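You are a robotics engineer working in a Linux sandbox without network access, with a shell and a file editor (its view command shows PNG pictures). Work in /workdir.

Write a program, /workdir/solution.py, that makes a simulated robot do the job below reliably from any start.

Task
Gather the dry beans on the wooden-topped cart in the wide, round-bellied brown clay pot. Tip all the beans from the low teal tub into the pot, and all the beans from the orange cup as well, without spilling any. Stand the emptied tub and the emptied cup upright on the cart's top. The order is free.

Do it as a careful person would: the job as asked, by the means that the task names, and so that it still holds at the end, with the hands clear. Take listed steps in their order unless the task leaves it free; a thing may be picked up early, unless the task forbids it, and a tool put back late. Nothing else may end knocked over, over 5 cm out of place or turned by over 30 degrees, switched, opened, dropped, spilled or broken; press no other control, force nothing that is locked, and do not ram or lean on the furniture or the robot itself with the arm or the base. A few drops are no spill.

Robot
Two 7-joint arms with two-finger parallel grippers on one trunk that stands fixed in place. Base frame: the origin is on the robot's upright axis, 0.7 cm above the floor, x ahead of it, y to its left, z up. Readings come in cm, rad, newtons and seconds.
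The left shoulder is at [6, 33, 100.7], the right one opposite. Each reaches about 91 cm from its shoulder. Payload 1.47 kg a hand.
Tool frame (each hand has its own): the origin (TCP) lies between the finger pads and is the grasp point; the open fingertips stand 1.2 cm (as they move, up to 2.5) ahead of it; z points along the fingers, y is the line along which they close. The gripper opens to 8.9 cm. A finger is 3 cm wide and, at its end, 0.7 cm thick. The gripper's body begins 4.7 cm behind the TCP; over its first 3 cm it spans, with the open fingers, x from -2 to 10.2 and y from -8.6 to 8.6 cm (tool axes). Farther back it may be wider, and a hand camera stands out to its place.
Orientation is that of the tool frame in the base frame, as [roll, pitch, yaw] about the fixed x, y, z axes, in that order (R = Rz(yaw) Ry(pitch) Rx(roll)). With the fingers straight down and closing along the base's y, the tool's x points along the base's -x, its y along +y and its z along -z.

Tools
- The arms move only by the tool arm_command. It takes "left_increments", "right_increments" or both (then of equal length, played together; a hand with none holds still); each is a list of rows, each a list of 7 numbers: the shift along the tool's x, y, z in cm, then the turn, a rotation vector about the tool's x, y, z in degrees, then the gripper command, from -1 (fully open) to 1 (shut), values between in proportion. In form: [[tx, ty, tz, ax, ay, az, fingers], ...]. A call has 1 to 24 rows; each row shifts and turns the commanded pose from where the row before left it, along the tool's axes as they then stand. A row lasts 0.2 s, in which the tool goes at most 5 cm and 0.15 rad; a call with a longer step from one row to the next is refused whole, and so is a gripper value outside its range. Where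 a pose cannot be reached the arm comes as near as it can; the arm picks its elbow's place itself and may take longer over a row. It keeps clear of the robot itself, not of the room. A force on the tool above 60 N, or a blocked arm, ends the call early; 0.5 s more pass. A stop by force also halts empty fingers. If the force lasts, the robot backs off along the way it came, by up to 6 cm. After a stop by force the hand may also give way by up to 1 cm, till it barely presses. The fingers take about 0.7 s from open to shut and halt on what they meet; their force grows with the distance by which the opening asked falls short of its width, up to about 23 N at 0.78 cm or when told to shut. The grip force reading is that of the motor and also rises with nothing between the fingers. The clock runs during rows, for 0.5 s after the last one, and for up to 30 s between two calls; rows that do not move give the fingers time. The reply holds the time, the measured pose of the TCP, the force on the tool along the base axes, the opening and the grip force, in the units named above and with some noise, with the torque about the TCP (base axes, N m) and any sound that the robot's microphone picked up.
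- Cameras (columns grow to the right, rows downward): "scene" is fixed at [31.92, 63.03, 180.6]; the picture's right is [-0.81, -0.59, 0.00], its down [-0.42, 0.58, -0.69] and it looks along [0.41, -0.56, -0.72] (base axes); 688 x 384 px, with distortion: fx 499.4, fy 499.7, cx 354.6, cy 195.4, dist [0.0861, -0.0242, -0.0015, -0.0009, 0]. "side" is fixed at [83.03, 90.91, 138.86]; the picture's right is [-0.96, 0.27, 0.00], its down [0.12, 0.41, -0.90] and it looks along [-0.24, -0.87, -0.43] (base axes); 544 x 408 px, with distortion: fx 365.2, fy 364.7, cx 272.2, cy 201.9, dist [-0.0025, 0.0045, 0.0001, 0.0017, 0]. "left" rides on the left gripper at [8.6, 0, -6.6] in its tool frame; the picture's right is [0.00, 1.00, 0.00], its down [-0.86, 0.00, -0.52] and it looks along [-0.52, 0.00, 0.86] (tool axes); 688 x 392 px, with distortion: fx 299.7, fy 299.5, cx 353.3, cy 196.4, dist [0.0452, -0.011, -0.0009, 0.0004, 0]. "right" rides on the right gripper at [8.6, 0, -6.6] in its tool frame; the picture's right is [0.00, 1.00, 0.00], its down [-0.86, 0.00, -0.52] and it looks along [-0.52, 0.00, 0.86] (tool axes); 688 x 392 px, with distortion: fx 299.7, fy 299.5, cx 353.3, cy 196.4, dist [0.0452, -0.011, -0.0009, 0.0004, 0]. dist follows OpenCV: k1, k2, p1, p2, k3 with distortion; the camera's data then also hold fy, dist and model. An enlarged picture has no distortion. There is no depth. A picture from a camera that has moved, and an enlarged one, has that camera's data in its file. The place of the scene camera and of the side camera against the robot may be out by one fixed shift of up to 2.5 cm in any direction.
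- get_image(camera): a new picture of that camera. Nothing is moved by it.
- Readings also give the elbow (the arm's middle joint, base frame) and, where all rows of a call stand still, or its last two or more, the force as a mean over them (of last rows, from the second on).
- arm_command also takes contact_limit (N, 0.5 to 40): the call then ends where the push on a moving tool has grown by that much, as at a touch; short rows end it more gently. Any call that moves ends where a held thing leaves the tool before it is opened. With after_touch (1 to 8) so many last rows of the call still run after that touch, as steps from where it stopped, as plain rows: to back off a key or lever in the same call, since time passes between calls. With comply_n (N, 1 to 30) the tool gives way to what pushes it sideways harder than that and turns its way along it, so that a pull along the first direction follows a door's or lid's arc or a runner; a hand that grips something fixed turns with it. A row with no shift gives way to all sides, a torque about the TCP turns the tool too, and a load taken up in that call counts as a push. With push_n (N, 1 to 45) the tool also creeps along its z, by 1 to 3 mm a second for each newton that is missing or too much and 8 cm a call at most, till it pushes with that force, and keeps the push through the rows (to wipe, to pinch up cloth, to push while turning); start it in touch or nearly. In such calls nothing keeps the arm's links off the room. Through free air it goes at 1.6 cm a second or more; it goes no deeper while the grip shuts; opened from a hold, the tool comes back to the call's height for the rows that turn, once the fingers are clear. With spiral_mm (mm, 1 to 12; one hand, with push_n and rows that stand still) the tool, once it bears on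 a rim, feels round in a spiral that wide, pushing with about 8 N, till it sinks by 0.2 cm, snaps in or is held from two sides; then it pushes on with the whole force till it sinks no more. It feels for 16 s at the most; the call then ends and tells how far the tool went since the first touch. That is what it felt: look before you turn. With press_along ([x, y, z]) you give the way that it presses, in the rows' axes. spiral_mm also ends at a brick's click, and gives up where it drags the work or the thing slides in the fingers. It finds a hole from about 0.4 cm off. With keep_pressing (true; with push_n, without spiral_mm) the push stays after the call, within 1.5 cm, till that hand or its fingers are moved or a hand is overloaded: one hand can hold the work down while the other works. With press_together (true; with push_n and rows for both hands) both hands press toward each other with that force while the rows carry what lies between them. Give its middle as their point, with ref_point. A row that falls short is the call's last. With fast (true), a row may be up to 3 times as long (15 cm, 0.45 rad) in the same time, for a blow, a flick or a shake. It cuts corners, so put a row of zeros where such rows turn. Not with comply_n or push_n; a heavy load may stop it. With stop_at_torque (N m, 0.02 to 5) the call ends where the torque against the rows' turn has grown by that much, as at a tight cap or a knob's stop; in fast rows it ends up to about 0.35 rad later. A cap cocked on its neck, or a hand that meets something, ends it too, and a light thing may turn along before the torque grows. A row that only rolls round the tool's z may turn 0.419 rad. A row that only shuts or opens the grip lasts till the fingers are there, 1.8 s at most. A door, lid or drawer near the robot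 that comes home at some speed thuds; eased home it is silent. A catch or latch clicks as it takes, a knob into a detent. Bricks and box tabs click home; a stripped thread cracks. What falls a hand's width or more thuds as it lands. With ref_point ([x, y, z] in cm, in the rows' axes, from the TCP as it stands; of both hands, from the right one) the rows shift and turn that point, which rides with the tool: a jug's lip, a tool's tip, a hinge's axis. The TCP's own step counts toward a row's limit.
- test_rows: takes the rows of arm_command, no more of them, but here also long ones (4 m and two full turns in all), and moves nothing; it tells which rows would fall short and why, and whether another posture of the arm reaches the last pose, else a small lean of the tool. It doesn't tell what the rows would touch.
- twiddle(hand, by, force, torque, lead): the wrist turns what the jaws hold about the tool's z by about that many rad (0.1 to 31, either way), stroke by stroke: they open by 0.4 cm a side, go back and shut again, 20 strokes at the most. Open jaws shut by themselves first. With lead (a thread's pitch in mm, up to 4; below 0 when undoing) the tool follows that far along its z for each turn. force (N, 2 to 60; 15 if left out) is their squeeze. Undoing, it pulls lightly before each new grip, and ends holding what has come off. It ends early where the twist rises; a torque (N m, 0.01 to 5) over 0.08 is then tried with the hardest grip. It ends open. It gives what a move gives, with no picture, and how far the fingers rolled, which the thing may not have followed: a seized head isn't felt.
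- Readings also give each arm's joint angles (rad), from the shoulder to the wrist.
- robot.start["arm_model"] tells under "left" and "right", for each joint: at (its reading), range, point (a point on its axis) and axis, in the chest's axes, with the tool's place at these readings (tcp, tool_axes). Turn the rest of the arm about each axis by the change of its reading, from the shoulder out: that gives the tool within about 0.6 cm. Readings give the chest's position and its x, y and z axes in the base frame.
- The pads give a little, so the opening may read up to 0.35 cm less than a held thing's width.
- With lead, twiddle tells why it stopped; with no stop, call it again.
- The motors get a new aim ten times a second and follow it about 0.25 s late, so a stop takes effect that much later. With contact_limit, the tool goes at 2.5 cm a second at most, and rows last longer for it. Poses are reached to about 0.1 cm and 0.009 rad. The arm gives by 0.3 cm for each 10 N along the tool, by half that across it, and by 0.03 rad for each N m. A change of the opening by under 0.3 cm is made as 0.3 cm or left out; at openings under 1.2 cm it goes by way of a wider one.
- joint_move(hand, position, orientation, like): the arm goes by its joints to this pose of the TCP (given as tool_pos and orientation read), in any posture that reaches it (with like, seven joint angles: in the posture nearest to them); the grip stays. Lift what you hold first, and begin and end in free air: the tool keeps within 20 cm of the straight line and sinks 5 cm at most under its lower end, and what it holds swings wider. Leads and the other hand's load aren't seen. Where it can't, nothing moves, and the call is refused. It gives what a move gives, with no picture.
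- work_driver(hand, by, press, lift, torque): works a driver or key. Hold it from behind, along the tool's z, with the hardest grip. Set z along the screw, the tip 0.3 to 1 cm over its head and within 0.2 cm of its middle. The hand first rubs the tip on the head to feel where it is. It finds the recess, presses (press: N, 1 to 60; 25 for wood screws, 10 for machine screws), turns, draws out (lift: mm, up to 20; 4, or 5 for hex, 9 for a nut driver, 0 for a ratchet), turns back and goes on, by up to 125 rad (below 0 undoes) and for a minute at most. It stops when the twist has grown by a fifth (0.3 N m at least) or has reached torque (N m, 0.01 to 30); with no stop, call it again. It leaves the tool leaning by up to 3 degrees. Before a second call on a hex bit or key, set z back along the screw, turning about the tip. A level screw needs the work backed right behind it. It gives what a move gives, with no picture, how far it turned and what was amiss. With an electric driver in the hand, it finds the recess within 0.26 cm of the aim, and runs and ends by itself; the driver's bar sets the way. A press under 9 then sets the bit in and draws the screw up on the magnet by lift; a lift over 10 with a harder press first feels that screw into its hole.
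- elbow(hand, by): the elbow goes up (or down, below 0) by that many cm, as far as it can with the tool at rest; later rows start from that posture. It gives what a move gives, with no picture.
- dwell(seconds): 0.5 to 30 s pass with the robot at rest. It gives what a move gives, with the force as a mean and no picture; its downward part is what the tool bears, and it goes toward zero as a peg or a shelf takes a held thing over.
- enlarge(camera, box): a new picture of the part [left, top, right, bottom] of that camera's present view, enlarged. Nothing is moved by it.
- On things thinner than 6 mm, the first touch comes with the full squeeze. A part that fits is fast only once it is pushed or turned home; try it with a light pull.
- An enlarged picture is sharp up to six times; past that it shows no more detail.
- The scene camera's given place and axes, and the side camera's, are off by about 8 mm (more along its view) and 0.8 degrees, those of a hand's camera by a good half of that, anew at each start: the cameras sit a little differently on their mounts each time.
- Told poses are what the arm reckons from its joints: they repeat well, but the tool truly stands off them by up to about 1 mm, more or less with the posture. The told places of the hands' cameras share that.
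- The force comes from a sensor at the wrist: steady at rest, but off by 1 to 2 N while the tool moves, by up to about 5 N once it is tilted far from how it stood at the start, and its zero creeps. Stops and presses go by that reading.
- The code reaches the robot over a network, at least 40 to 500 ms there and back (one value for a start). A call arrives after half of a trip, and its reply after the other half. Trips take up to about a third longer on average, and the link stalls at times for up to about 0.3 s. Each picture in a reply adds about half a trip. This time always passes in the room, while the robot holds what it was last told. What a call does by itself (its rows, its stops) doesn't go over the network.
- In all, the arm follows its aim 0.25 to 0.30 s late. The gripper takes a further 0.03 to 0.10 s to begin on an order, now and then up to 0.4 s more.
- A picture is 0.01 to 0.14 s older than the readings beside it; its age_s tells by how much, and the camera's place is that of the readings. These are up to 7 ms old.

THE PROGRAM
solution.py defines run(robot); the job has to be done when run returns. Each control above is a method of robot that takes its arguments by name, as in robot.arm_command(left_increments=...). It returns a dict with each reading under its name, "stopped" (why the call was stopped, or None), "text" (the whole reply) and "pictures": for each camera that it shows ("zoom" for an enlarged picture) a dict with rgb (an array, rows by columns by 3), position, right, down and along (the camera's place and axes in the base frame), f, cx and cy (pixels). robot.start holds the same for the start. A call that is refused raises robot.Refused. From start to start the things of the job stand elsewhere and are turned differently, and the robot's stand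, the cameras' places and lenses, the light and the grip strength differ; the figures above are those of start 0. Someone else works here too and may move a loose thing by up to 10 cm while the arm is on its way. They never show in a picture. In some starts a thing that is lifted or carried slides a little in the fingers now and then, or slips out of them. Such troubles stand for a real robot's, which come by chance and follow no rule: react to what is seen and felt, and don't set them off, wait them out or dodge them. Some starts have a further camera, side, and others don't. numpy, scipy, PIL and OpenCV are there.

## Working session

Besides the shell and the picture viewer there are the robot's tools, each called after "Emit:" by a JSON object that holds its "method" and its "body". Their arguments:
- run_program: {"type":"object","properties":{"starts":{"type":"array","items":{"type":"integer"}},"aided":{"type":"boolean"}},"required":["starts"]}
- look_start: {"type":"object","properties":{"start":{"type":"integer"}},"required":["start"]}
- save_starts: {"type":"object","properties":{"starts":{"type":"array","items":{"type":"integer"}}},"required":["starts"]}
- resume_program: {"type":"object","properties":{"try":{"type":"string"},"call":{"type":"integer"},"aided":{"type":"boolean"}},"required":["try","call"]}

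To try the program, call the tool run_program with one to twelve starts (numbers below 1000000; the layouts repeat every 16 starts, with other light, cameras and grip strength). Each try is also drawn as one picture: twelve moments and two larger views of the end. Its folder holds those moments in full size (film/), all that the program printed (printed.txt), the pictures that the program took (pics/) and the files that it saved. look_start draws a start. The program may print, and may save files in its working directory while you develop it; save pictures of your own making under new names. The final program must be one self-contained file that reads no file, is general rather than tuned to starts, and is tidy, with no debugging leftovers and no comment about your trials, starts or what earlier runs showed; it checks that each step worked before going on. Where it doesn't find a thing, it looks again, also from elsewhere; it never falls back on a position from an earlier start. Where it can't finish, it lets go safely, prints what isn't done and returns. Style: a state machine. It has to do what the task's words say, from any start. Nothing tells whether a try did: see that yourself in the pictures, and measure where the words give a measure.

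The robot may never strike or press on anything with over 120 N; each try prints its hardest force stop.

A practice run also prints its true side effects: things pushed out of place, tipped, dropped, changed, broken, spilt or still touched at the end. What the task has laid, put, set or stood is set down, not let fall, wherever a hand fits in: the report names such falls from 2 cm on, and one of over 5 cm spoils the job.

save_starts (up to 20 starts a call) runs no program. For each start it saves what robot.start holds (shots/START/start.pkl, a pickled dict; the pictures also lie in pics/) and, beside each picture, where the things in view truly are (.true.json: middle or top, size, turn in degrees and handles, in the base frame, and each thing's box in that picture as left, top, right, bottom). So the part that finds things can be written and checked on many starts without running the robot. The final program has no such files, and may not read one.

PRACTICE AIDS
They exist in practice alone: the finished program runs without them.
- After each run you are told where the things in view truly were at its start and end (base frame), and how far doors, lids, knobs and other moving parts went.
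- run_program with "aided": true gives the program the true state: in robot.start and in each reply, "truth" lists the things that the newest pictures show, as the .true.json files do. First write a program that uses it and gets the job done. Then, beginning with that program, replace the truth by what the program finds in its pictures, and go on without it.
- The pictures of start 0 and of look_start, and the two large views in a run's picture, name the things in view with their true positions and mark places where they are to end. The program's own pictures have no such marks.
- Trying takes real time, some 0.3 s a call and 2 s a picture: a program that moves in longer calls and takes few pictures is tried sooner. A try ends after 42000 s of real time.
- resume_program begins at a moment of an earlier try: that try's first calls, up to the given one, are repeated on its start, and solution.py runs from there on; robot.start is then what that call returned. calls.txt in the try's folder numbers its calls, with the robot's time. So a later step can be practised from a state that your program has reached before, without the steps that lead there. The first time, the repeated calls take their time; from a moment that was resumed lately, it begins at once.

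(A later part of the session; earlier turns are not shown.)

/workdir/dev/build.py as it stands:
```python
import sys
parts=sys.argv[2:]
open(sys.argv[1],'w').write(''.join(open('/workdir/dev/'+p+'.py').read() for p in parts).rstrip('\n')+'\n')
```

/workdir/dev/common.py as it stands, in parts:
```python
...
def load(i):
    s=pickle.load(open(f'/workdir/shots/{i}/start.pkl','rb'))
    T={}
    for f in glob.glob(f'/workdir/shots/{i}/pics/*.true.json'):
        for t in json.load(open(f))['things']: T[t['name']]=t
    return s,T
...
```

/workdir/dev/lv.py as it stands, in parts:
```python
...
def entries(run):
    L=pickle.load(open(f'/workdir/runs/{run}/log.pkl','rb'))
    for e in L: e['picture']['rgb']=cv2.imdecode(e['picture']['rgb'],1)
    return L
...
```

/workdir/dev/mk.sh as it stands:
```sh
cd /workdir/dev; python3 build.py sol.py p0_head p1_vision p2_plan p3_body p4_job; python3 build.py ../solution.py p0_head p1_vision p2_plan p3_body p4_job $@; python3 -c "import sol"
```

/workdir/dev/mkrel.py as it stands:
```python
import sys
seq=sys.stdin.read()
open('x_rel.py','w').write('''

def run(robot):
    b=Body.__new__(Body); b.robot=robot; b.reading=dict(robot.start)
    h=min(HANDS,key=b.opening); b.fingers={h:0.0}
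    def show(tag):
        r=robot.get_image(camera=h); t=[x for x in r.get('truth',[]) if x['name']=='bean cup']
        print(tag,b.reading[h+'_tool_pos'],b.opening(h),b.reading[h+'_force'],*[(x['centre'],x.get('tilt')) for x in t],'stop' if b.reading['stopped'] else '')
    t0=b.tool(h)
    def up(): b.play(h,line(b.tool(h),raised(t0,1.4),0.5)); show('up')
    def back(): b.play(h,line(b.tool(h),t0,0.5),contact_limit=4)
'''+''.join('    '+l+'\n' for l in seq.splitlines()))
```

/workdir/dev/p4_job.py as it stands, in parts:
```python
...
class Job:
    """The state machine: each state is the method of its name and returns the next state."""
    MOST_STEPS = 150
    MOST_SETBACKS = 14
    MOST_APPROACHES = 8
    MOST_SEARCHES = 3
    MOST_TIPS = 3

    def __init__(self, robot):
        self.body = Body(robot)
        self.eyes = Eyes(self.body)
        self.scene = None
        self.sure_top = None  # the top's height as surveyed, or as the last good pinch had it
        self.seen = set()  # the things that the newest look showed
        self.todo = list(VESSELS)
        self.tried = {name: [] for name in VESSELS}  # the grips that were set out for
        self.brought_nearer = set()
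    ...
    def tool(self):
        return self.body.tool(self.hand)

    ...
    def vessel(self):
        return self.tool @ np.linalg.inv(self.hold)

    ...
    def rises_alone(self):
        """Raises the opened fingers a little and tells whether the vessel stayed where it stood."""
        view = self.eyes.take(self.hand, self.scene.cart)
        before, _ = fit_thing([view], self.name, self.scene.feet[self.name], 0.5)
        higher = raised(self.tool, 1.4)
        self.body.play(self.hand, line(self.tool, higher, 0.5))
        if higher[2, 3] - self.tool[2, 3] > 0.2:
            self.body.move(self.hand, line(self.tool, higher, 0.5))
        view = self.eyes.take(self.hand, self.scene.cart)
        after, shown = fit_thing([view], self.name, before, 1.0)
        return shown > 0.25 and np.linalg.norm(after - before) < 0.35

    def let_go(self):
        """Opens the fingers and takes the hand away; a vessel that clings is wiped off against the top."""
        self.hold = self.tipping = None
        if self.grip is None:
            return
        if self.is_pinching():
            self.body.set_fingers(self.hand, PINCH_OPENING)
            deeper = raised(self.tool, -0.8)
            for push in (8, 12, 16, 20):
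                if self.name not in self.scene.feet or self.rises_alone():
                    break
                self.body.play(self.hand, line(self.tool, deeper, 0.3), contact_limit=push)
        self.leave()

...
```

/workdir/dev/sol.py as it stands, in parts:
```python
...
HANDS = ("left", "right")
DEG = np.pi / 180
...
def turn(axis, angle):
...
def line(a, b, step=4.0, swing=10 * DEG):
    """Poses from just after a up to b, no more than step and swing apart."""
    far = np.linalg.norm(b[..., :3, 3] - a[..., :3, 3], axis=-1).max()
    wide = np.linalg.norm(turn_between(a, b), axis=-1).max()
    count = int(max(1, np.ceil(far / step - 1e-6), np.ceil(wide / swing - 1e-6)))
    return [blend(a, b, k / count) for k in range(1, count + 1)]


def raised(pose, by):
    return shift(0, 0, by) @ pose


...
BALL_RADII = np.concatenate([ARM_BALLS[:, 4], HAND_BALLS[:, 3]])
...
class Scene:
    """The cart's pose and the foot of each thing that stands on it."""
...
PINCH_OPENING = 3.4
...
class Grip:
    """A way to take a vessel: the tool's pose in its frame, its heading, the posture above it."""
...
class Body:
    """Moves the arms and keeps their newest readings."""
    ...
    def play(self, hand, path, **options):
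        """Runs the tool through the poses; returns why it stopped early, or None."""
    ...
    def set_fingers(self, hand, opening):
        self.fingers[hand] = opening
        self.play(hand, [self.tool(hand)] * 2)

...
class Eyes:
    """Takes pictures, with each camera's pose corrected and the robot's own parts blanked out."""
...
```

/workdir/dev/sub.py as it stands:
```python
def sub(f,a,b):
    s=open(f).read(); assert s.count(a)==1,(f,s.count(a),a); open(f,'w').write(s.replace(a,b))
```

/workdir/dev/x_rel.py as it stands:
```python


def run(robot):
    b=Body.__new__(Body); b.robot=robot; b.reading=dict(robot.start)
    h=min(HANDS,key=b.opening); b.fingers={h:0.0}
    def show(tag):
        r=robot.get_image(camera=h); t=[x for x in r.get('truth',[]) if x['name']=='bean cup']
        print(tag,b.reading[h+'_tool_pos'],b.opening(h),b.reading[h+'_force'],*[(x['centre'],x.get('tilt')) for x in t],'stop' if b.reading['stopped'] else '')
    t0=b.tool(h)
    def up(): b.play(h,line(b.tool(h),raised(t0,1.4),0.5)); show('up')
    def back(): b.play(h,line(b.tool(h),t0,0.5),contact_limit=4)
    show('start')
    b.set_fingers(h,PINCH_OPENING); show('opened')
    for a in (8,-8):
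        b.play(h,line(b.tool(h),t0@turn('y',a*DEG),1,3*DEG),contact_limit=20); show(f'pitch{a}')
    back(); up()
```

Emit:
{"method": "resume_program", "body": {"try": "023_start80", "call": 155, "aided": true}}

```text
start 80: the program ran to its end; ended at 254 s after 10 calls; force stops 0; side effects: none; picture: runs/030_start80/film.png
truly, at the start (base frame, cm): bean cup middle [82.2, 18.9, 88.5], turned -10.0 degrees; clay pot middle [74.9, -3.7, 91.5], turned -167.0 degrees; white cart top top [72.1, -2.4, 85.0], turned -85.0 degrees; small tub middle [84.5, -30.7, 87.1], turned -176.0 degrees
truly, at the end (base frame, cm): bean cup middle [82.7, 19.5, 88.5], turned -8.0 degrees; clay pot middle [74.9, -3.7, 91.5], turned -167.0 degrees; white cart top top [72.1, -2.4, 85.0], turned -85.0 degrees; small tub middle [84.4, -30.7, 87.1], turned -174.0 degrees; white cart drawer middle [64.7, 13.0, 71.9], slid to 0.0 (shut 0.0, open 26.5)
truly, parts that move: white cart drawer slides from 0 (shut) to 265 (open) mm: 0 at the start, 0 to 0 on the way, 0 at the end
start [79.88, 16.44, 91.98] 1.28 [0.5, -0.3, -0.1] ([82.2, 18.9, 88.5], 0) stop
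opened [79.89, 16.45, 91.93] 3.4 [0.5, 0.1, -1.7] ([82.9, 19.7, 88.6], 0) 
pitch8 [79.89, 16.39, 92.19] 3.4 [0.4, -0.4, 1.1] ([83.3, 19.4, 88.9], 8) 
pitch-8 [79.84, 16.41, 91.8] 3.4 [-0.2, 0.2, -0.4] ([82.7, 19.6, 88.5], 0) 
up [79.88, 16.43, 93.47] 3.4 [0.2, -0.1, -0.5] ([82.7, 19.5, 88.5], 0)
```

```bash
cd /workdir/dev; python3 mkrel.py <<'E'
for o in (0.9,1.3,1.7,2.2): b.set_fingers(h,o)
b.set_fingers(h,PINCH_OPENING); show('slow'); up(); back()
b.set_fingers(h,1.3); b.set_fingers(h,PINCH_OPENING); show('again'); up(); back()
b.set_fingers(h,6); show('wide'); b.set_fingers(h,PINCH_OPENING); up(); back()
E
sh mk.sh x_rel
```

```text
(no output)
```

Emit:
{"method": "resume_program", "body": {"try": "028_start85", "call": 156, "aided": true}}

```text
start 85: the program ran to its end; ended at 260 s after 21 calls; force stops 0; side effects: none; picture: runs/031_start85/film.png
truly, at the start (base frame, cm): bean cup middle [84.1, 16.7, 89.0], turned -93.0 degrees; clay pot middle [77.8, -14.3, 92.0], turned 99.0 degrees; white cart top top [70.6, -12.7, 85.5], turned -92.0 degrees; small tub middle [74.2, -38.6, 87.6], turned -8.0 degrees
truly, at the end (base frame, cm): bean cup middle [67.9, 5.1, 89.0], turned -92.0 degrees; clay pot middle [77.8, -14.3, 92.0], turned 99.0 degrees; small tub middle [74.3, -38.6, 87.6], turned -10.0 degrees; white cart drawer middle [65.0, 3.4, 72.3], slid to 0.0 (shut 0.0, open 26.5)
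truly, parts that move: white cart drawer slides from 0 (shut) to 265 (open) mm: 0 at the start, 0 to 0 on the way, 0 at the end
slow [67.62, 2.49, 92.32] 3.37 [0.8, -0.1, -2.1] ([67.1, 6.8, 89.1], 0) 
up [67.56, 2.56, 93.75] 3.37 [0.8, 0.2, -1.9] ([67.1, 6.8, 90.5], 1) 
again [67.65, 2.41, 92.29] 3.37 [0.5, 0.1, -2.0] ([67.1, 6.7, 89.0], 0) 
up [67.5, 2.44, 93.9] 3.37 [0.9, 0.1, -0.4] ([67.9, 5.1, 89.0], 0) 
wide [67.6, 2.52, 92.25] 5.97 [0.9, 0.0, -0.5] ([67.9, 5.1, 89.0], 0) 
up [67.62, 2.52, 93.78] 3.37 [0.9, 0.0, -0.3] ([67.9, 5.1, 89.0], 0)
```

Emit:
{"method": "resume_program", "body": {"try": "023_start80", "call": 155, "aided": true}}

```text
start 80: the program ran to its end; ended at 269 s after 21 calls; force stops 0; side effects: none; picture: runs/032_start80/film.png
truly, at the start (base frame, cm): bean cup middle [82.2, 18.9, 88.5], turned -10.0 degrees; clay pot middle [74.9, -3.7, 91.5], turned -167.0 degrees; white cart top top [72.1, -2.4, 85.0], turned -85.0 degrees; small tub middle [84.5, -30.7, 87.1], turned -176.0 degrees
truly, at the end (base frame, cm): bean cup middle [82.2, 18.8, 88.5], turned -3.0 degrees; clay pot middle [74.9, -3.7, 91.5], turned -167.0 degrees; white cart top top [72.1, -2.4, 85.0], turned -85.0 degrees; small tub middle [84.4, -30.7, 87.1], turned -174.0 degrees; white cart drawer middle [64.7, 13.0, 71.9], slid to 0.0 (shut 0.0, open 26.5)
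truly, parts that move: white cart drawer slides from 0 (shut) to 265 (open) mm: 0 at the start, 0 to 0 on the way, 0 at the end
slow [79.84, 16.43, 91.91] 3.4 [0.0, 0.0, -1.5] ([82.8, 19.7, 88.5], 0) 
up [79.88, 16.52, 93.35] 3.4 [0.4, -0.1, -0.5] ([81.9, 18.1, 88.5], 0) 
again [79.86, 16.4, 92.06] 3.36 [0.4, 0.0, -0.4] ([82.2, 18.8, 88.5], 0) 
up [79.95, 16.4, 93.37] 3.36 [0.3, -0.2, -0.6] ([82.2, 18.8, 88.5], 0) 
wide [79.86, 16.42, 91.99] 5.96 [0.1, -0.3, -0.2] ([82.2, 18.8, 88.5], 0) 
up [79.92, 16.46, 93.42] 3.36 [0.7, 0.0, -0.5] ([82.2, 18.8, 88.5], 0)
```

```bash
cd /workdir/dev; python3 - <<'E'
from sub import sub
sub('p4_job.py','''            deeper = raised(self.tool, -0.8)
            for push in (8, 12, 16, 20):
                if self.name not in self.scene.feet or self.rises_alone():
                    break
                self.body.play(self.hand, line(self.tool, deeper, 0.3), contact_limit=push)
''','''            low = self.tool
            for _ in range(self.MOST_WIPES):
                if self.name not in self.scene.feet or self.rises_alone():
                    break
                for pose in (low, raised(low, -0.3) @ turn("y", -12 * DEG), low):
                    self.body.play(self.hand, line(self.tool, pose, 0.5, 3 * DEG), contact_limit=15)
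''')
sub('p4_job.py','''    MOST_TIPS = 3
''','''    MOST_TIPS = 3
    MOST_WIPES = 6
''')
sub('p4_job.py','np.linalg.norm(after - before) < 0.35','np.linalg.norm(after - before) < 0.4')
import pickle,numpy as np
D={}
for run,h in (('023_start80','left'),('028_start85','right')):
    L=pickle.load(open(f'/workdir/runs/{run}/log.pkl','rb'))
    e=[e for e in L if e['camera']==h and e['state']=='go_back'][-1]
    D[h]=(e['offset'].tolist(),e['scene'][0].tolist(),e['hold'].tolist())
open('x_rel.py','w').write(f'''

def run(robot):
    np.set_printoptions(precision=2,suppress=True,linewidth=200)
    b=Body.__new__(Body); b.robot=robot; b.reading=dict(robot.start); h=min(HANDS,key=b.opening); b.fingers={{h:0.0}}
    off,cart,hold=map(np.array,{D!r}[h])
    b.balls=lambda h: np.full((len(BALL_RADII),3),-1e3)
    j=Job.__new__(Job); j.body=b; j.eyes=Eyes(b); j.eyes.offsets[h]=off
    j.scene=Scene(cart); j.name='cup'; j.grip=Grip(h,0,0,0,0); j.hold=hold
    j.scene.feet['cup']=j.vessel[:3,3]; j.way_out=raised(j.tool,15.5)
    G=globals(); fi=fit_thing
    def fit(v,n,f,rise):
        r=fi(v,n,f,rise); t=[x for x in robot.get_image(camera=h).get('truth',[]) if x['name']=='bean cup']
        print(j.tool[2,3],r[0],round(r[1],2),[(x['centre'],x.get('tilt')) for x in t]); return r
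    G['fit_thing']=fit
    j.let_go()
''')
E
sh mk.sh x_rel
```

```text
(no output)
```

Emit:
{"method": "resume_program", "body": {"try": "028_start85", "call": 156, "aided": true}}

```text
start 85: the program ran to its end; ended at 252 s after 16 calls; force stops 0; side effects: none; picture: runs/033_start85/film.png
truly, at the start (base frame, cm): bean cup middle [84.1, 16.7, 89.0], turned -93.0 degrees; clay pot middle [77.8, -14.3, 92.0], turned 99.0 degrees; white cart top top [70.6, -12.7, 85.5], turned -92.0 degrees; small tub middle [74.2, -38.6, 87.6], turned -8.0 degrees
truly, at the end (base frame, cm): bean cup middle [66.9, 6.3, 89.0], turned -91.0 degrees; clay pot middle [77.8, -14.3, 92.0], turned 99.0 degrees; small tub middle [74.3, -38.6, 87.6], turned -10.0 degrees; white cart drawer middle [65.0, 3.4, 72.3], slid to 0.0 (shut 0.0, open 26.5)
truly, parts that move: white cart drawer slides from 0 (shut) to 265 (open) mm: 0 at the start, 0 to 0 on the way, 0 at the end
92.32 [67.01  6.81 85.6 ] 0.52 [([67.0, 6.8, 89.0], 0)]
93.72 [66.96  7.24 86.42] 0.59 [([67.1, 6.7, 90.4], 1)]
91.8 [66.94  6.3  85.55] 0.58 [([66.9, 6.3, 89.0], 0)]
93.23 [66.95  6.31 85.55] 0.57 [([66.9, 6.3, 89.0], 0)]
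```

Emit:
{"method": "resume_program", "body": {"try": "023_start80", "call": 155, "aided": true}}

```text
start 80: the program ran to its end; ended at 261 s after 16 calls; force stops 0; side effects: none; picture: runs/034_start80/film.png
truly, at the start (base frame, cm): bean cup middle [82.2, 18.9, 88.5], turned -10.0 degrees; clay pot middle [74.9, -3.7, 91.5], turned -167.0 degrees; white cart top top [72.1, -2.4, 85.0], turned -85.0 degrees; small tub middle [84.5, -30.7, 87.1], turned -176.0 degrees
truly, at the end (base frame, cm): bean cup middle [82.6, 19.6, 88.5], turned -5.0 degrees; clay pot middle [74.9, -3.7, 91.5], turned -167.0 degrees; white cart top top [72.1, -2.4, 85.0], turned -85.0 degrees; small tub middle [84.4, -30.7, 87.1], turned -174.0 degrees; white cart drawer middle [64.7, 13.0, 71.9], slid to 0.0 (shut 0.0, open 26.5)
truly, parts that move: white cart drawer slides from 0 (shut) to 265 (open) mm: 0 at the start, 0 to 0 on the way, 0 at the end
91.92 [82.88 19.67 85.11] 0.67 [([82.9, 19.7, 88.6], 0)]
93.33 [82.82 19.63 86.42] 0.69 [([82.8, 19.7, 90.0], 1)]
91.98 [82.6  19.47 85.07] 0.66 [([82.6, 19.6, 88.5], 0)]
93.39 [82.61 19.5  85.08] 0.71 [([82.6, 19.6, 88.5], 0)]
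```

```bash
cd /workdir/dev; sh mk.sh; cmp sol.py ../solution.py && echo same; awk 'length>120{print FNR": "length}' ../solution.py; grep -nE 'truth|open\(|pickle|imwrite|print\(' ../solution.py; grep -n '#' ../solution.py | grep -v -- '------'; wc -l ../solution.py; tail -4 ../solution.py
```

```text
same
1132:                print(f"{state.name}: {setback}")
1473:            print(f"Could not let go: {setback}")
1480:        print("Not done: " + "; ".join(undone) if undone else "Done: tub and cup are tipped out and stand empty.")
25:    berth: float  # how far the arms and their load keep away from it
53:# The cart's frame: origin in the middle of its top, x along it, y towards the wall.
55:CART_HEIGHT = 86.0  # about; the cameras tell the rest
58:CART_FRONT = ((-47.0, -45.0, -100.0), (47.0, 0.0, -4.0))  # doors and drawers may stand open
62:# In the base frame: the plate under the shoulders, the mast, the head and the space behind the back.
66:# Balls that cover the arm with all joints at zero: link, place from the shoulder, radius.
73:# Balls that cover the half shut gripper and its camera: place in the tool frame, radius.
80:FINGER_CORNER = np.array([-1.5, 0.0, 2.5])  # the shut fingertips' corner away from the camera
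83:WRIST_BACK = 25.0  # from the TCP
151:WOOD = np.array([4.3, 0.47, 0.51])  # the usual tone of the cart's top
158:# How well a tone (light, red, yellow), taken relative to the top's, suits each surface.
292:# Edges of an open finger against what lies behind it: ends in the tool frame, number of points.
394:SURE = {"pot": 0.45, "tub": 0.4, "cup": 0.45, "bottle": 0.7}  # the score that shows a thing at a new place
395:OWN_COLOUR = {"tub": (1, -1, 0), "cup": (1, 0.5, 0)}  # weights of a tone that set each vessel off from beans
396:BARE_FLOOR = {"tub": 0.5, "cup": 0.3}  # the most mottle that an empty vessel shows
695:PINCH_DEPTH = {"tub": 2.8, "cup": 3.3}  # the fingers' lowest corner under the rim
699:LIP_BACK = 2.0  # the lip stays this far short of the pot's middle
700:LIP_CLEAR = 2.5  # what the vessel and the hand keep over the pot's rim
701:CLEAR_HEIGHT = 5.0  # lifted by this, the fingers are well over the rim
895:    leans_back = np.maximum(-0.3 - postures[:, 1], 0)  # there, joint_move may choose a posture of its own
904:JOINT_STEPS = np.array([0.3, 0.25, 0.3, 0.3, 0.45, 0.45, 0.9])  # short steps keep the arm on the checked way
1107:        self.sure_top = None  # the top's height as surveyed, or as the last good pinch had it
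1108:        self.seen = set()  # the things that the newest look showed
1110:        self.tried = {name: [] for name in VESSELS}  # the grips that were set out for
1114:        self.name = self.grip = None  # the vessel being worked on and the way to take it
1115:        self.passes = self.planned = None  # the postures of that plan and the feet it was made for
1116:        self.hold = None  # the tool's pose in the vessel's frame while it is held
1117:        self.pinched = None  # the hold and the opening as the fingers shut
1118:        self.home = self.place = None  # poses of the vessel: where it should go back, where it will
1120:        self.way_out = None  # the tool's pose over the vessel while the hand is down at it
1136:    # ---- what the states share
1286:    # ---- the states
1484 ../solution.py


def run(robot):
    Job(robot).run()
```

Emit:
{"method": "run_program", "body": {"starts": [1600,3217,4834,6451,8068,9685,11302,12919,14536,16153,17770,19387]}}

```text
start 1600: the program ran to its end; ended at 180 s after 140 calls; force stops 0; side effects: none; picture: runs/035_start1600/film.png
truly, at the start (base frame, cm): bean cup middle [82.2, 18.9, 88.5], turned -10.0 degrees; clay pot middle [74.9, -3.7, 91.5], turned -167.0 degrees; small tub middle [84.5, -30.7, 87.1], turned -176.0 degrees
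truly, at the end (base frame, cm): bean cup middle [82.2, 18.8, 88.5], turned -11.0 degrees; clay pot middle [74.9, -3.7, 91.5], turned -167.0 degrees; white cart top top [72.1, -2.4, 85.0], turned -85.0 degrees; small tub middle [84.4, -30.6, 87.1], turned -176.0 degrees
truly, parts that move: white cart side top drawer slides from 0 (shut) to 265 (open) mm: 0 at the start, 0 to 0 on the way, 0 at the end; white cart side third drawer slides from 0 (shut) to 265 (open) mm: 28.4 at the start, 28.4 to 28.4 on the way, 28.4 at the end; white cart drawer slides from 0 (shut) to 265 (open) mm: 0 at the start, 0 to 0 on the way, 0 at the end
Done: tub and cup are tipped out and stand empty.

start 3217: the program ran to its end; ended at 205 s after 136 calls; force stops 0; side effects: none; picture: runs/035_start3217/film.png
truly, at the start (base frame, cm): bean cup middle [45.9, -1.5, 88.9], turned 111.0 degrees; clay pot middle [61.9, 8.8, 91.8], turned 140.0 degrees; white cart top top [75.3, -16.3, 85.3], turned -43.0 degrees; small tub middle [74.2, -32.2, 87.5], turned 5.0 degrees
truly, at the end (base frame, cm): bean cup middle [45.9, -1.7, 88.9], turned 105.0 degrees; clay pot middle [61.9, 8.8, 91.8], turned 140.0 degrees; white cart top top [75.3, -16.3, 85.3], turned -43.0 degrees; small tub middle [74.1, -32.0, 87.5], turned 4.0 degrees
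truly, parts that move: white cart drawer slides from 0 (shut) to 265 (open) mm: 0 at the start, 0 to 0 on the way, 0 at the end; white cart side top drawer slides from 0 (shut) to 265 (open) mm: 0 at the start, 0 to 0 on the way, 0 at the end
Done: tub and cup are tipped out and stand empty.

start 4834: the program ran to its end; ended at 186 s after 134 calls; force stops 0; side effects: none; picture: runs/035_start4834/film.png
truly, at the start (base frame, cm): bean cup middle [40.2, 2.7, 90.2], turned 121.0 degrees; clay pot middle [72.8, 2.3, 93.1], turned -16.0 degrees; white cart top top [77.9, -13.4, 86.6], turned -40.0 degrees; small tub middle [87.3, -17.8, 88.8], turned 75.0 degrees
truly, at the end (base frame, cm): bean cup middle [40.2, 2.9, 90.2], turned 122.0 degrees; clay pot middle [72.8, 2.3, 93.1], turned -16.0 degrees; white cart top top [77.9, -13.4, 86.6], turned -40.0 degrees; small tub middle [87.2, -17.7, 88.8], turned 77.0 degrees
truly, parts that move: white cart drawer slides from 0 (shut) to 265 (open) mm: 0 at the start, 0 to 0 on the way, 0 at the end; white cart side top drawer slides from 0 (shut) to 265 (open) mm: 0 at the start, 0 to 0 on the way, 0 at the end
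Done: tub and cup are tipped out and stand empty.

start 6451: the program ran to its end; ended at 192 s after 135 calls; force stops 0; side effects: none; picture: runs/035_start6451/film.png
truly, at the start (base frame, cm): bean cup middle [55.3, -2.0, 89.0], turned -52.0 degrees; clay pot middle [71.9, 7.5, 92.0], turned 40.0 degrees; white cart top top [76.6, -13.9, 85.5], turned -43.0 degrees; small tub middle [77.1, -17.5, 87.6], turned -60.0 degrees
truly, at the end (base frame, cm): bean cup middle [55.3, -2.1, 89.0], turned -53.0 degrees; clay pot middle [71.9, 7.5, 92.0], turned 40.0 degrees; white cart top top [76.6, -13.9, 85.5], turned -43.0 degrees; small tub middle [77.2, -17.6, 87.6], turned -60.0 degrees
truly, parts that move: white cart drawer slides from 0 (shut) to 265 (open) mm: 0 at the start, 0 to 0 on the way, 0 at the end; white cart side top drawer slides from 0 (shut) to 265 (open) mm: 0 at the start, 0 to 0 on the way, 0 at the end
Done: tub and cup are tipped out and stand empty.

start 8068: the program ran to its end; ended at 199 s after 131 calls; force stops 0; side effects: none; picture: runs/035_start8068/film.png
truly, at the start (base frame, cm): bean cup middle [59.7, 8.8, 88.3], turned -165.0 degrees; clay pot middle [65.2, -22.5, 91.2], turned 151.0 degrees; white cart top top [72.7, -24.6, 84.7], turned -50.0 degrees; small tub middle [74.7, -45.9, 86.9], turned -51.0 degrees
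truly, at the end (base frame, cm): bean cup middle [60.1, 8.7, 88.3], turned -168.0 degrees; clay pot middle [65.2, -22.5, 91.2], turned 151.0 degrees; white cart top top [72.7, -24.6, 84.7], turned -50.0 degrees; small tub middle [74.8, -46.0, 86.9], turned -51.0 degrees
truly, parts that move: white cart side top drawer slides from 0 (shut) to 265 (open) mm: 0 at the start, 0 to 0 on the way, 0 at the end; white cart drawer slides from 0 (shut) to 265 (open) mm: 0 at the start, 0 to 0 on the way, 0 at the end; white cart side third drawer slides from 0 (shut) to 265 (open) mm: 0 at the start, 0 to 0 on the way, 0 at the end
Done: tub and cup are tipped out and stand empty.

start 9685: the program ran to its end; ended at 302 s after 179 calls; force stops 0; side effects: none; picture: runs/035_start9685/film.png
truly, at the start (base frame, cm): bean cup middle [84.1, 16.7, 89.0], turned -93.0 degrees; clay pot middle [77.8, -14.3, 92.0], turned 99.0 degrees; white cart top top [70.6, -12.7, 85.5], turned -92.0 degrees; small tub middle [74.2, -38.6, 87.6], turned -8.0 degrees
truly, at the end (base frame, cm): bean cup middle [67.8, 6.5, 89.0], turned -97.0 degrees; clay pot middle [77.8, -14.3, 92.0], turned 99.0 degrees; white cart top top [70.6, -12.7, 85.5], turned -92.0 degrees; small tub middle [74.3, -38.5, 87.6], turned -12.0 degrees
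truly, parts that move: white cart side top drawer slides from 0 (shut) to 265 (open) mm: 48.2 at the start, 48.2 to 48.2 on the way, 48.2 at the end; white cart side third drawer slides from 0 (shut) to 265 (open) mm: 42.2 at the start, 42.2 to 42.2 on the way, 42.2 at the end; white cart drawer slides from 0 (shut) to 265 (open) mm: 0 at the start, 0 to 0 on the way, 0 at the end
Done: tub and cup are tipped out and stand empty.

start 11302: the program ran to its end; ended at 216 s after 133 calls; force stops 0; side effects: none; picture: runs/035_start11302/film.png
truly, at the start (base frame, cm): bean cup middle [41.9, -8.0, 89.5], turned 108.0 degrees; clay pot middle [67.3, -8.5, 92.4], turned -51.0 degrees; white cart top top [71.3, -32.3, 85.9], turned -50.0 degrees; small tub middle [58.6, -32.1, 88.1], turned 102.0 degrees
truly, at the end (base frame, cm): bean cup middle [42.0, -7.9, 89.5], turned 111.0 degrees; clay pot middle [67.3, -8.5, 92.4], turned -51.0 degrees; white cart top top [71.3, -32.3, 85.9], turned -50.0 degrees; small tub middle [58.6, -32.2, 88.1], turned 103.0 degrees
truly, parts that move: white cart drawer slides from 0 (shut) to 265 (open) mm: 0 at the start, 0 to 0 on the way, 0 at the end; white cart side top drawer slides from 0 (shut) to 265 (open) mm: 0 at the start, 0 to 0 on the way, 0 at the end
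Done: tub and cup are tipped out and stand empty.

start 12919: the program ran to its end; ended at 215 s after 135 calls; force stops 0; side effects: none; picture: runs/035_start12919/film.png
truly, at the start (base frame, cm): bean cup middle [68.2, 19.1, 89.2], turned 10.0 degrees; clay pot middle [79.9, -13.9, 92.2], turned -97.0 degrees; white cart top top [83.0, -3.2, 85.7], turned -91.0 degrees; small tub middle [88.9, -32.5, 87.8], turned -179.0 degrees; clip magnet middle [18.5, -55.7, 141.0], turned 179.0 degrees; card magnet middle [25.5, -56.5, 150.0], turned 179.0 degrees
truly, at the end (base frame, cm): bean cup middle [70.4, 19.3, 89.2], turned 11.0 degrees; clay pot middle [79.9, -13.9, 92.2], turned -97.0 degrees; white cart top top [83.0, -3.2, 85.7], turned -91.0 degrees; small tub middle [89.0, -32.5, 87.8], turned 179.0 degrees
truly, parts that move: white cart drawer slides from 0 (shut) to 265 (open) mm: 0 at the start, 0 to 0 on the way, 0 at the end; white cart side top drawer slides from 0 (shut) to 265 (open) mm: 0 at the start, 0 to 0 on the way, 0 at the end; white cart side third drawer slides from 0 (shut) to 265 (open) mm: 25 at the start, 25 to 25 on the way, 25 at the end
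Done: tub and cup are tipped out and stand empty.

start 14536: the program ran to its end; ended at 184 s after 138 calls; force stops 0; side effects: none; picture: runs/035_start14536/film.png
truly, at the start (base frame, cm): bean cup middle [87.8, 27.5, 90.1], turned -13.0 degrees; clay pot middle [68.6, 3.2, 93.1], turned -73.0 degrees; white cart top top [76.7, -13.6, 86.6], turned -84.0 degrees; small tub middle [92.1, -35.0, 88.7], turned 116.0 degrees
truly, at the end (base frame, cm): bean cup middle [85.9, 27.4, 90.1], turned -14.0 degrees; clay pot middle [68.6, 3.2, 93.1], turned -73.0 degrees; white cart top top [76.7, -13.6, 86.6], turned -84.0 degrees; small tub middle [90.0, -34.9, 88.7], turned 116.0 degrees
truly, parts that move: white cart drawer slides from 0 (shut) to 265 (open) mm: 0 at the start, 0 to 0 on the way, 0 at the end; white cart side top drawer slides from 0 (shut) to 265 (open) mm: 0 at the start, 0 to 0 on the way, 0 at the end; white cart side third drawer slides from 0 (shut) to 265 (open) mm: 0 at the start, 0 to 0 on the way, 0 at the end
Done: tub and cup are tipped out and stand empty.

start 16153: the program ran to its end; ended at 166 s after 130 calls; force stops 0; side effects: none; picture: runs/035_start16153/film.png
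truly, at the start (base frame, cm): bean cup middle [55.8, -21.6, 88.3], turned 149.0 degrees; clay pot middle [75.0, -13.0, 91.3], turned 161.0 degrees; white cart top top [73.2, -26.3, 84.8], turned -50.0 degrees; small tub middle [80.1, -38.1, 86.9], turned 103.0 degrees
truly, at the end (base frame, cm): bean cup middle [55.9, -21.5, 88.3], turned 152.0 degrees; clay pot middle [75.0, -13.0, 91.3], turned 161.0 degrees; white cart top top [73.2, -26.3, 84.8], turned -50.0 degrees; small tub middle [80.1, -38.1, 86.9], turned 101.0 degrees
truly, parts that move: white cart drawer slides from 0 (shut) to 265 (open) mm: 0 at the start, 0 to 0 on the way, 0 at the end; white cart side top drawer slides from 0 (shut) to 265 (open) mm: 0 at the start, 0 to 0 on the way, 0 at the end; white cart side third drawer slides from 0 (shut) to 265 (open) mm: 0 at the start, 0 to 0 on the way, 0 at the end
Done: tub and cup are tipped out and stand empty.

start 17770: the program ran to its end; ended at 189 s after 152 calls; force stops 0; side effects: none; picture: runs/035_start17770/film.png
truly, at the start (base frame, cm): bean cup middle [88.2, 21.8, 90.1], turned 94.0 degrees; clay pot middle [75.5, 0.7, 93.1], turned -87.0 degrees; white cart top top [78.3, -3.3, 86.6], turned -96.0 degrees; small tub middle [76.2, -34.2, 88.7], turned 5.0 degrees; baby lotion bottle middle [60.7, -32.1, 95.6], turned -126.0 degrees
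truly, at the end (base frame, cm): bean cup middle [88.3, 21.7, 90.1], turned 91.0 degrees; clay pot middle [75.5, 0.7, 93.1], turned -87.0 degrees; white cart top top [78.3, -3.3, 86.6], turned -96.0 degrees; small tub middle [66.6, 16.5, 88.7], turned 70.0 degrees; baby lotion bottle middle [60.7, -32.1, 95.6], turned -126.0 degrees
truly, parts that move: white cart side top drawer slides from 0 (shut) to 265 (open) mm: 0 at the start, 0 to 0 on the way, 0 at the end; white cart side third drawer slides from 0 (shut) to 265 (open) mm: 0 at the start, 0 to 0 on the way, 0 at the end; white cart drawer slides from 0 (shut) to 265 (open) mm: 0 at the start, 0 to 0 on the way, 0 at the end
APPROACH: joint_move was refused: it found no way there; nothing moved
Done: tub and cup are tipped out and stand empty.

start 19387: the program ran to its end; ended at 174 s after 132 calls; force stops 0; side effects: none; picture: runs/035_start19387/film.png
truly, at the start (base frame, cm): bean cup middle [62.3, 6.7, 88.6], turned -104.0 degrees; clay pot middle [71.5, -17.6, 91.6], turned 142.0 degrees; white cart top top [76.6, -13.7, 85.1], turned -41.0 degrees; small tub middle [92.0, -27.5, 87.2], turned 118.0 degrees
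truly, at the end (base frame, cm): bean cup middle [62.5, 6.6, 88.6], turned -102.0 degrees; clay pot middle [71.5, -17.6, 91.6], turned 142.0 degrees; white cart top top [76.6, -13.7, 85.1], turned -41.0 degrees; small tub middle [90.1, -27.6, 87.2], turned 116.0 degrees
truly, parts that move: white cart drawer slides from 0 (shut) to 265 (open) mm: 0 at the start, 0 to 0 on the way, 0 at the end; white cart side top drawer slides from 0 (shut) to 265 (open) mm: 0 at the start, 0 to 0 on the way, 0 at the end; white cart side third drawer slides from 0 (shut) to 265 (open) mm: 0 at the start, 0 to 0 on the way, 0 at the end
Done: tub and cup are tipped out and stand empty.
```

```bash
cd /workdir/dev; ls ../runs/035_start1600 ../runs/035_start1600/film; ls ../runs/035_start1600/pics | grep png | tr '\n' ' '; cat > ends.py <<'E'
import sys,glob,cv2,numpy as np
runs=sorted(glob.glob(f'/workdir/runs/{sys.argv[1]}*'),key=lambda r:int(r.split('start')[1]))
rows=[]
for r in runs:
    f=cv2.imread(r+'/film.png')[610:990]
    z=[cv2.resize(cv2.imread(p),(250,190)) for p in sorted(glob.glob(r+'/pics/*zoom*.png'))[-3:]]
    z+=[np.zeros((190,250,3),np.uint8)]*(4-len(z))
    im=np.hstack([f,np.vstack(z[:2]),np.vstack(z[2:])]); im=(255*(im/255.)**.75).astype(np.uint8)
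    cv2.putText(im,r.split('/')[-1],(4,40),0,.8,(0,255,255),2); rows.append(im)
for k in range(0,len(rows),4): cv2.imwrite(f'/workdir/pics/ends_{sys.argv[1]}_{k//4}.png',np.vstack(rows[k:k+4]))
E
python3 ends.py 035
```

```text
../runs/035_start1600:
calls.txt
film
film.png
pics
printed.txt
solution.py

../runs/035_start1600/film:
00_0s.png
01_17s.png
02_30s.png
03_49s.png
04_68s.png
05_84s.png
06_94s.png
07_107s.png
08_123s.png
09_146s.png
10_168s.png
11_180s.png
000_left.png 000_right.png 000_scene.png 000_side.png 001_left.png 002_right.png 003_scene.png 004_side.png 025_left.png 026_right.png 027_scene.png 028_side.png 032_right.png 035_right.png 039_left.png 040_right.png 041_scene.png 042_side.png 044_left.png 045_right.png 046_scene.png 047_side.png 055_left.png 056_right.png 057_scene.png 058_side.png 060_left.png 061_right.png 062_scene.png 063_side.png 068_right.png 071_right.png 076_left.png 077_right.png 078_scene.png 079_side.png 080_zoom.png 095_left.png 096_right.png 097_scene.png 098_side.png 102_left.png 105_left.png 109_left.png 110_right.png 111_scene.png 112_side.png 114_left.png 115_right.png 116_scene.png 117_side.png 125_left.png 126_right.png 127_scene.png 128_side.png 130_left.png 131_right.png 132_scene.png 133_side.png 138_left.png 140_left.png 144_left.png 145_right.png 146_scene.png 147_side.png 148_zoom.png 157_left.png 158_right.png 159_scene.png 160_side.png 
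```

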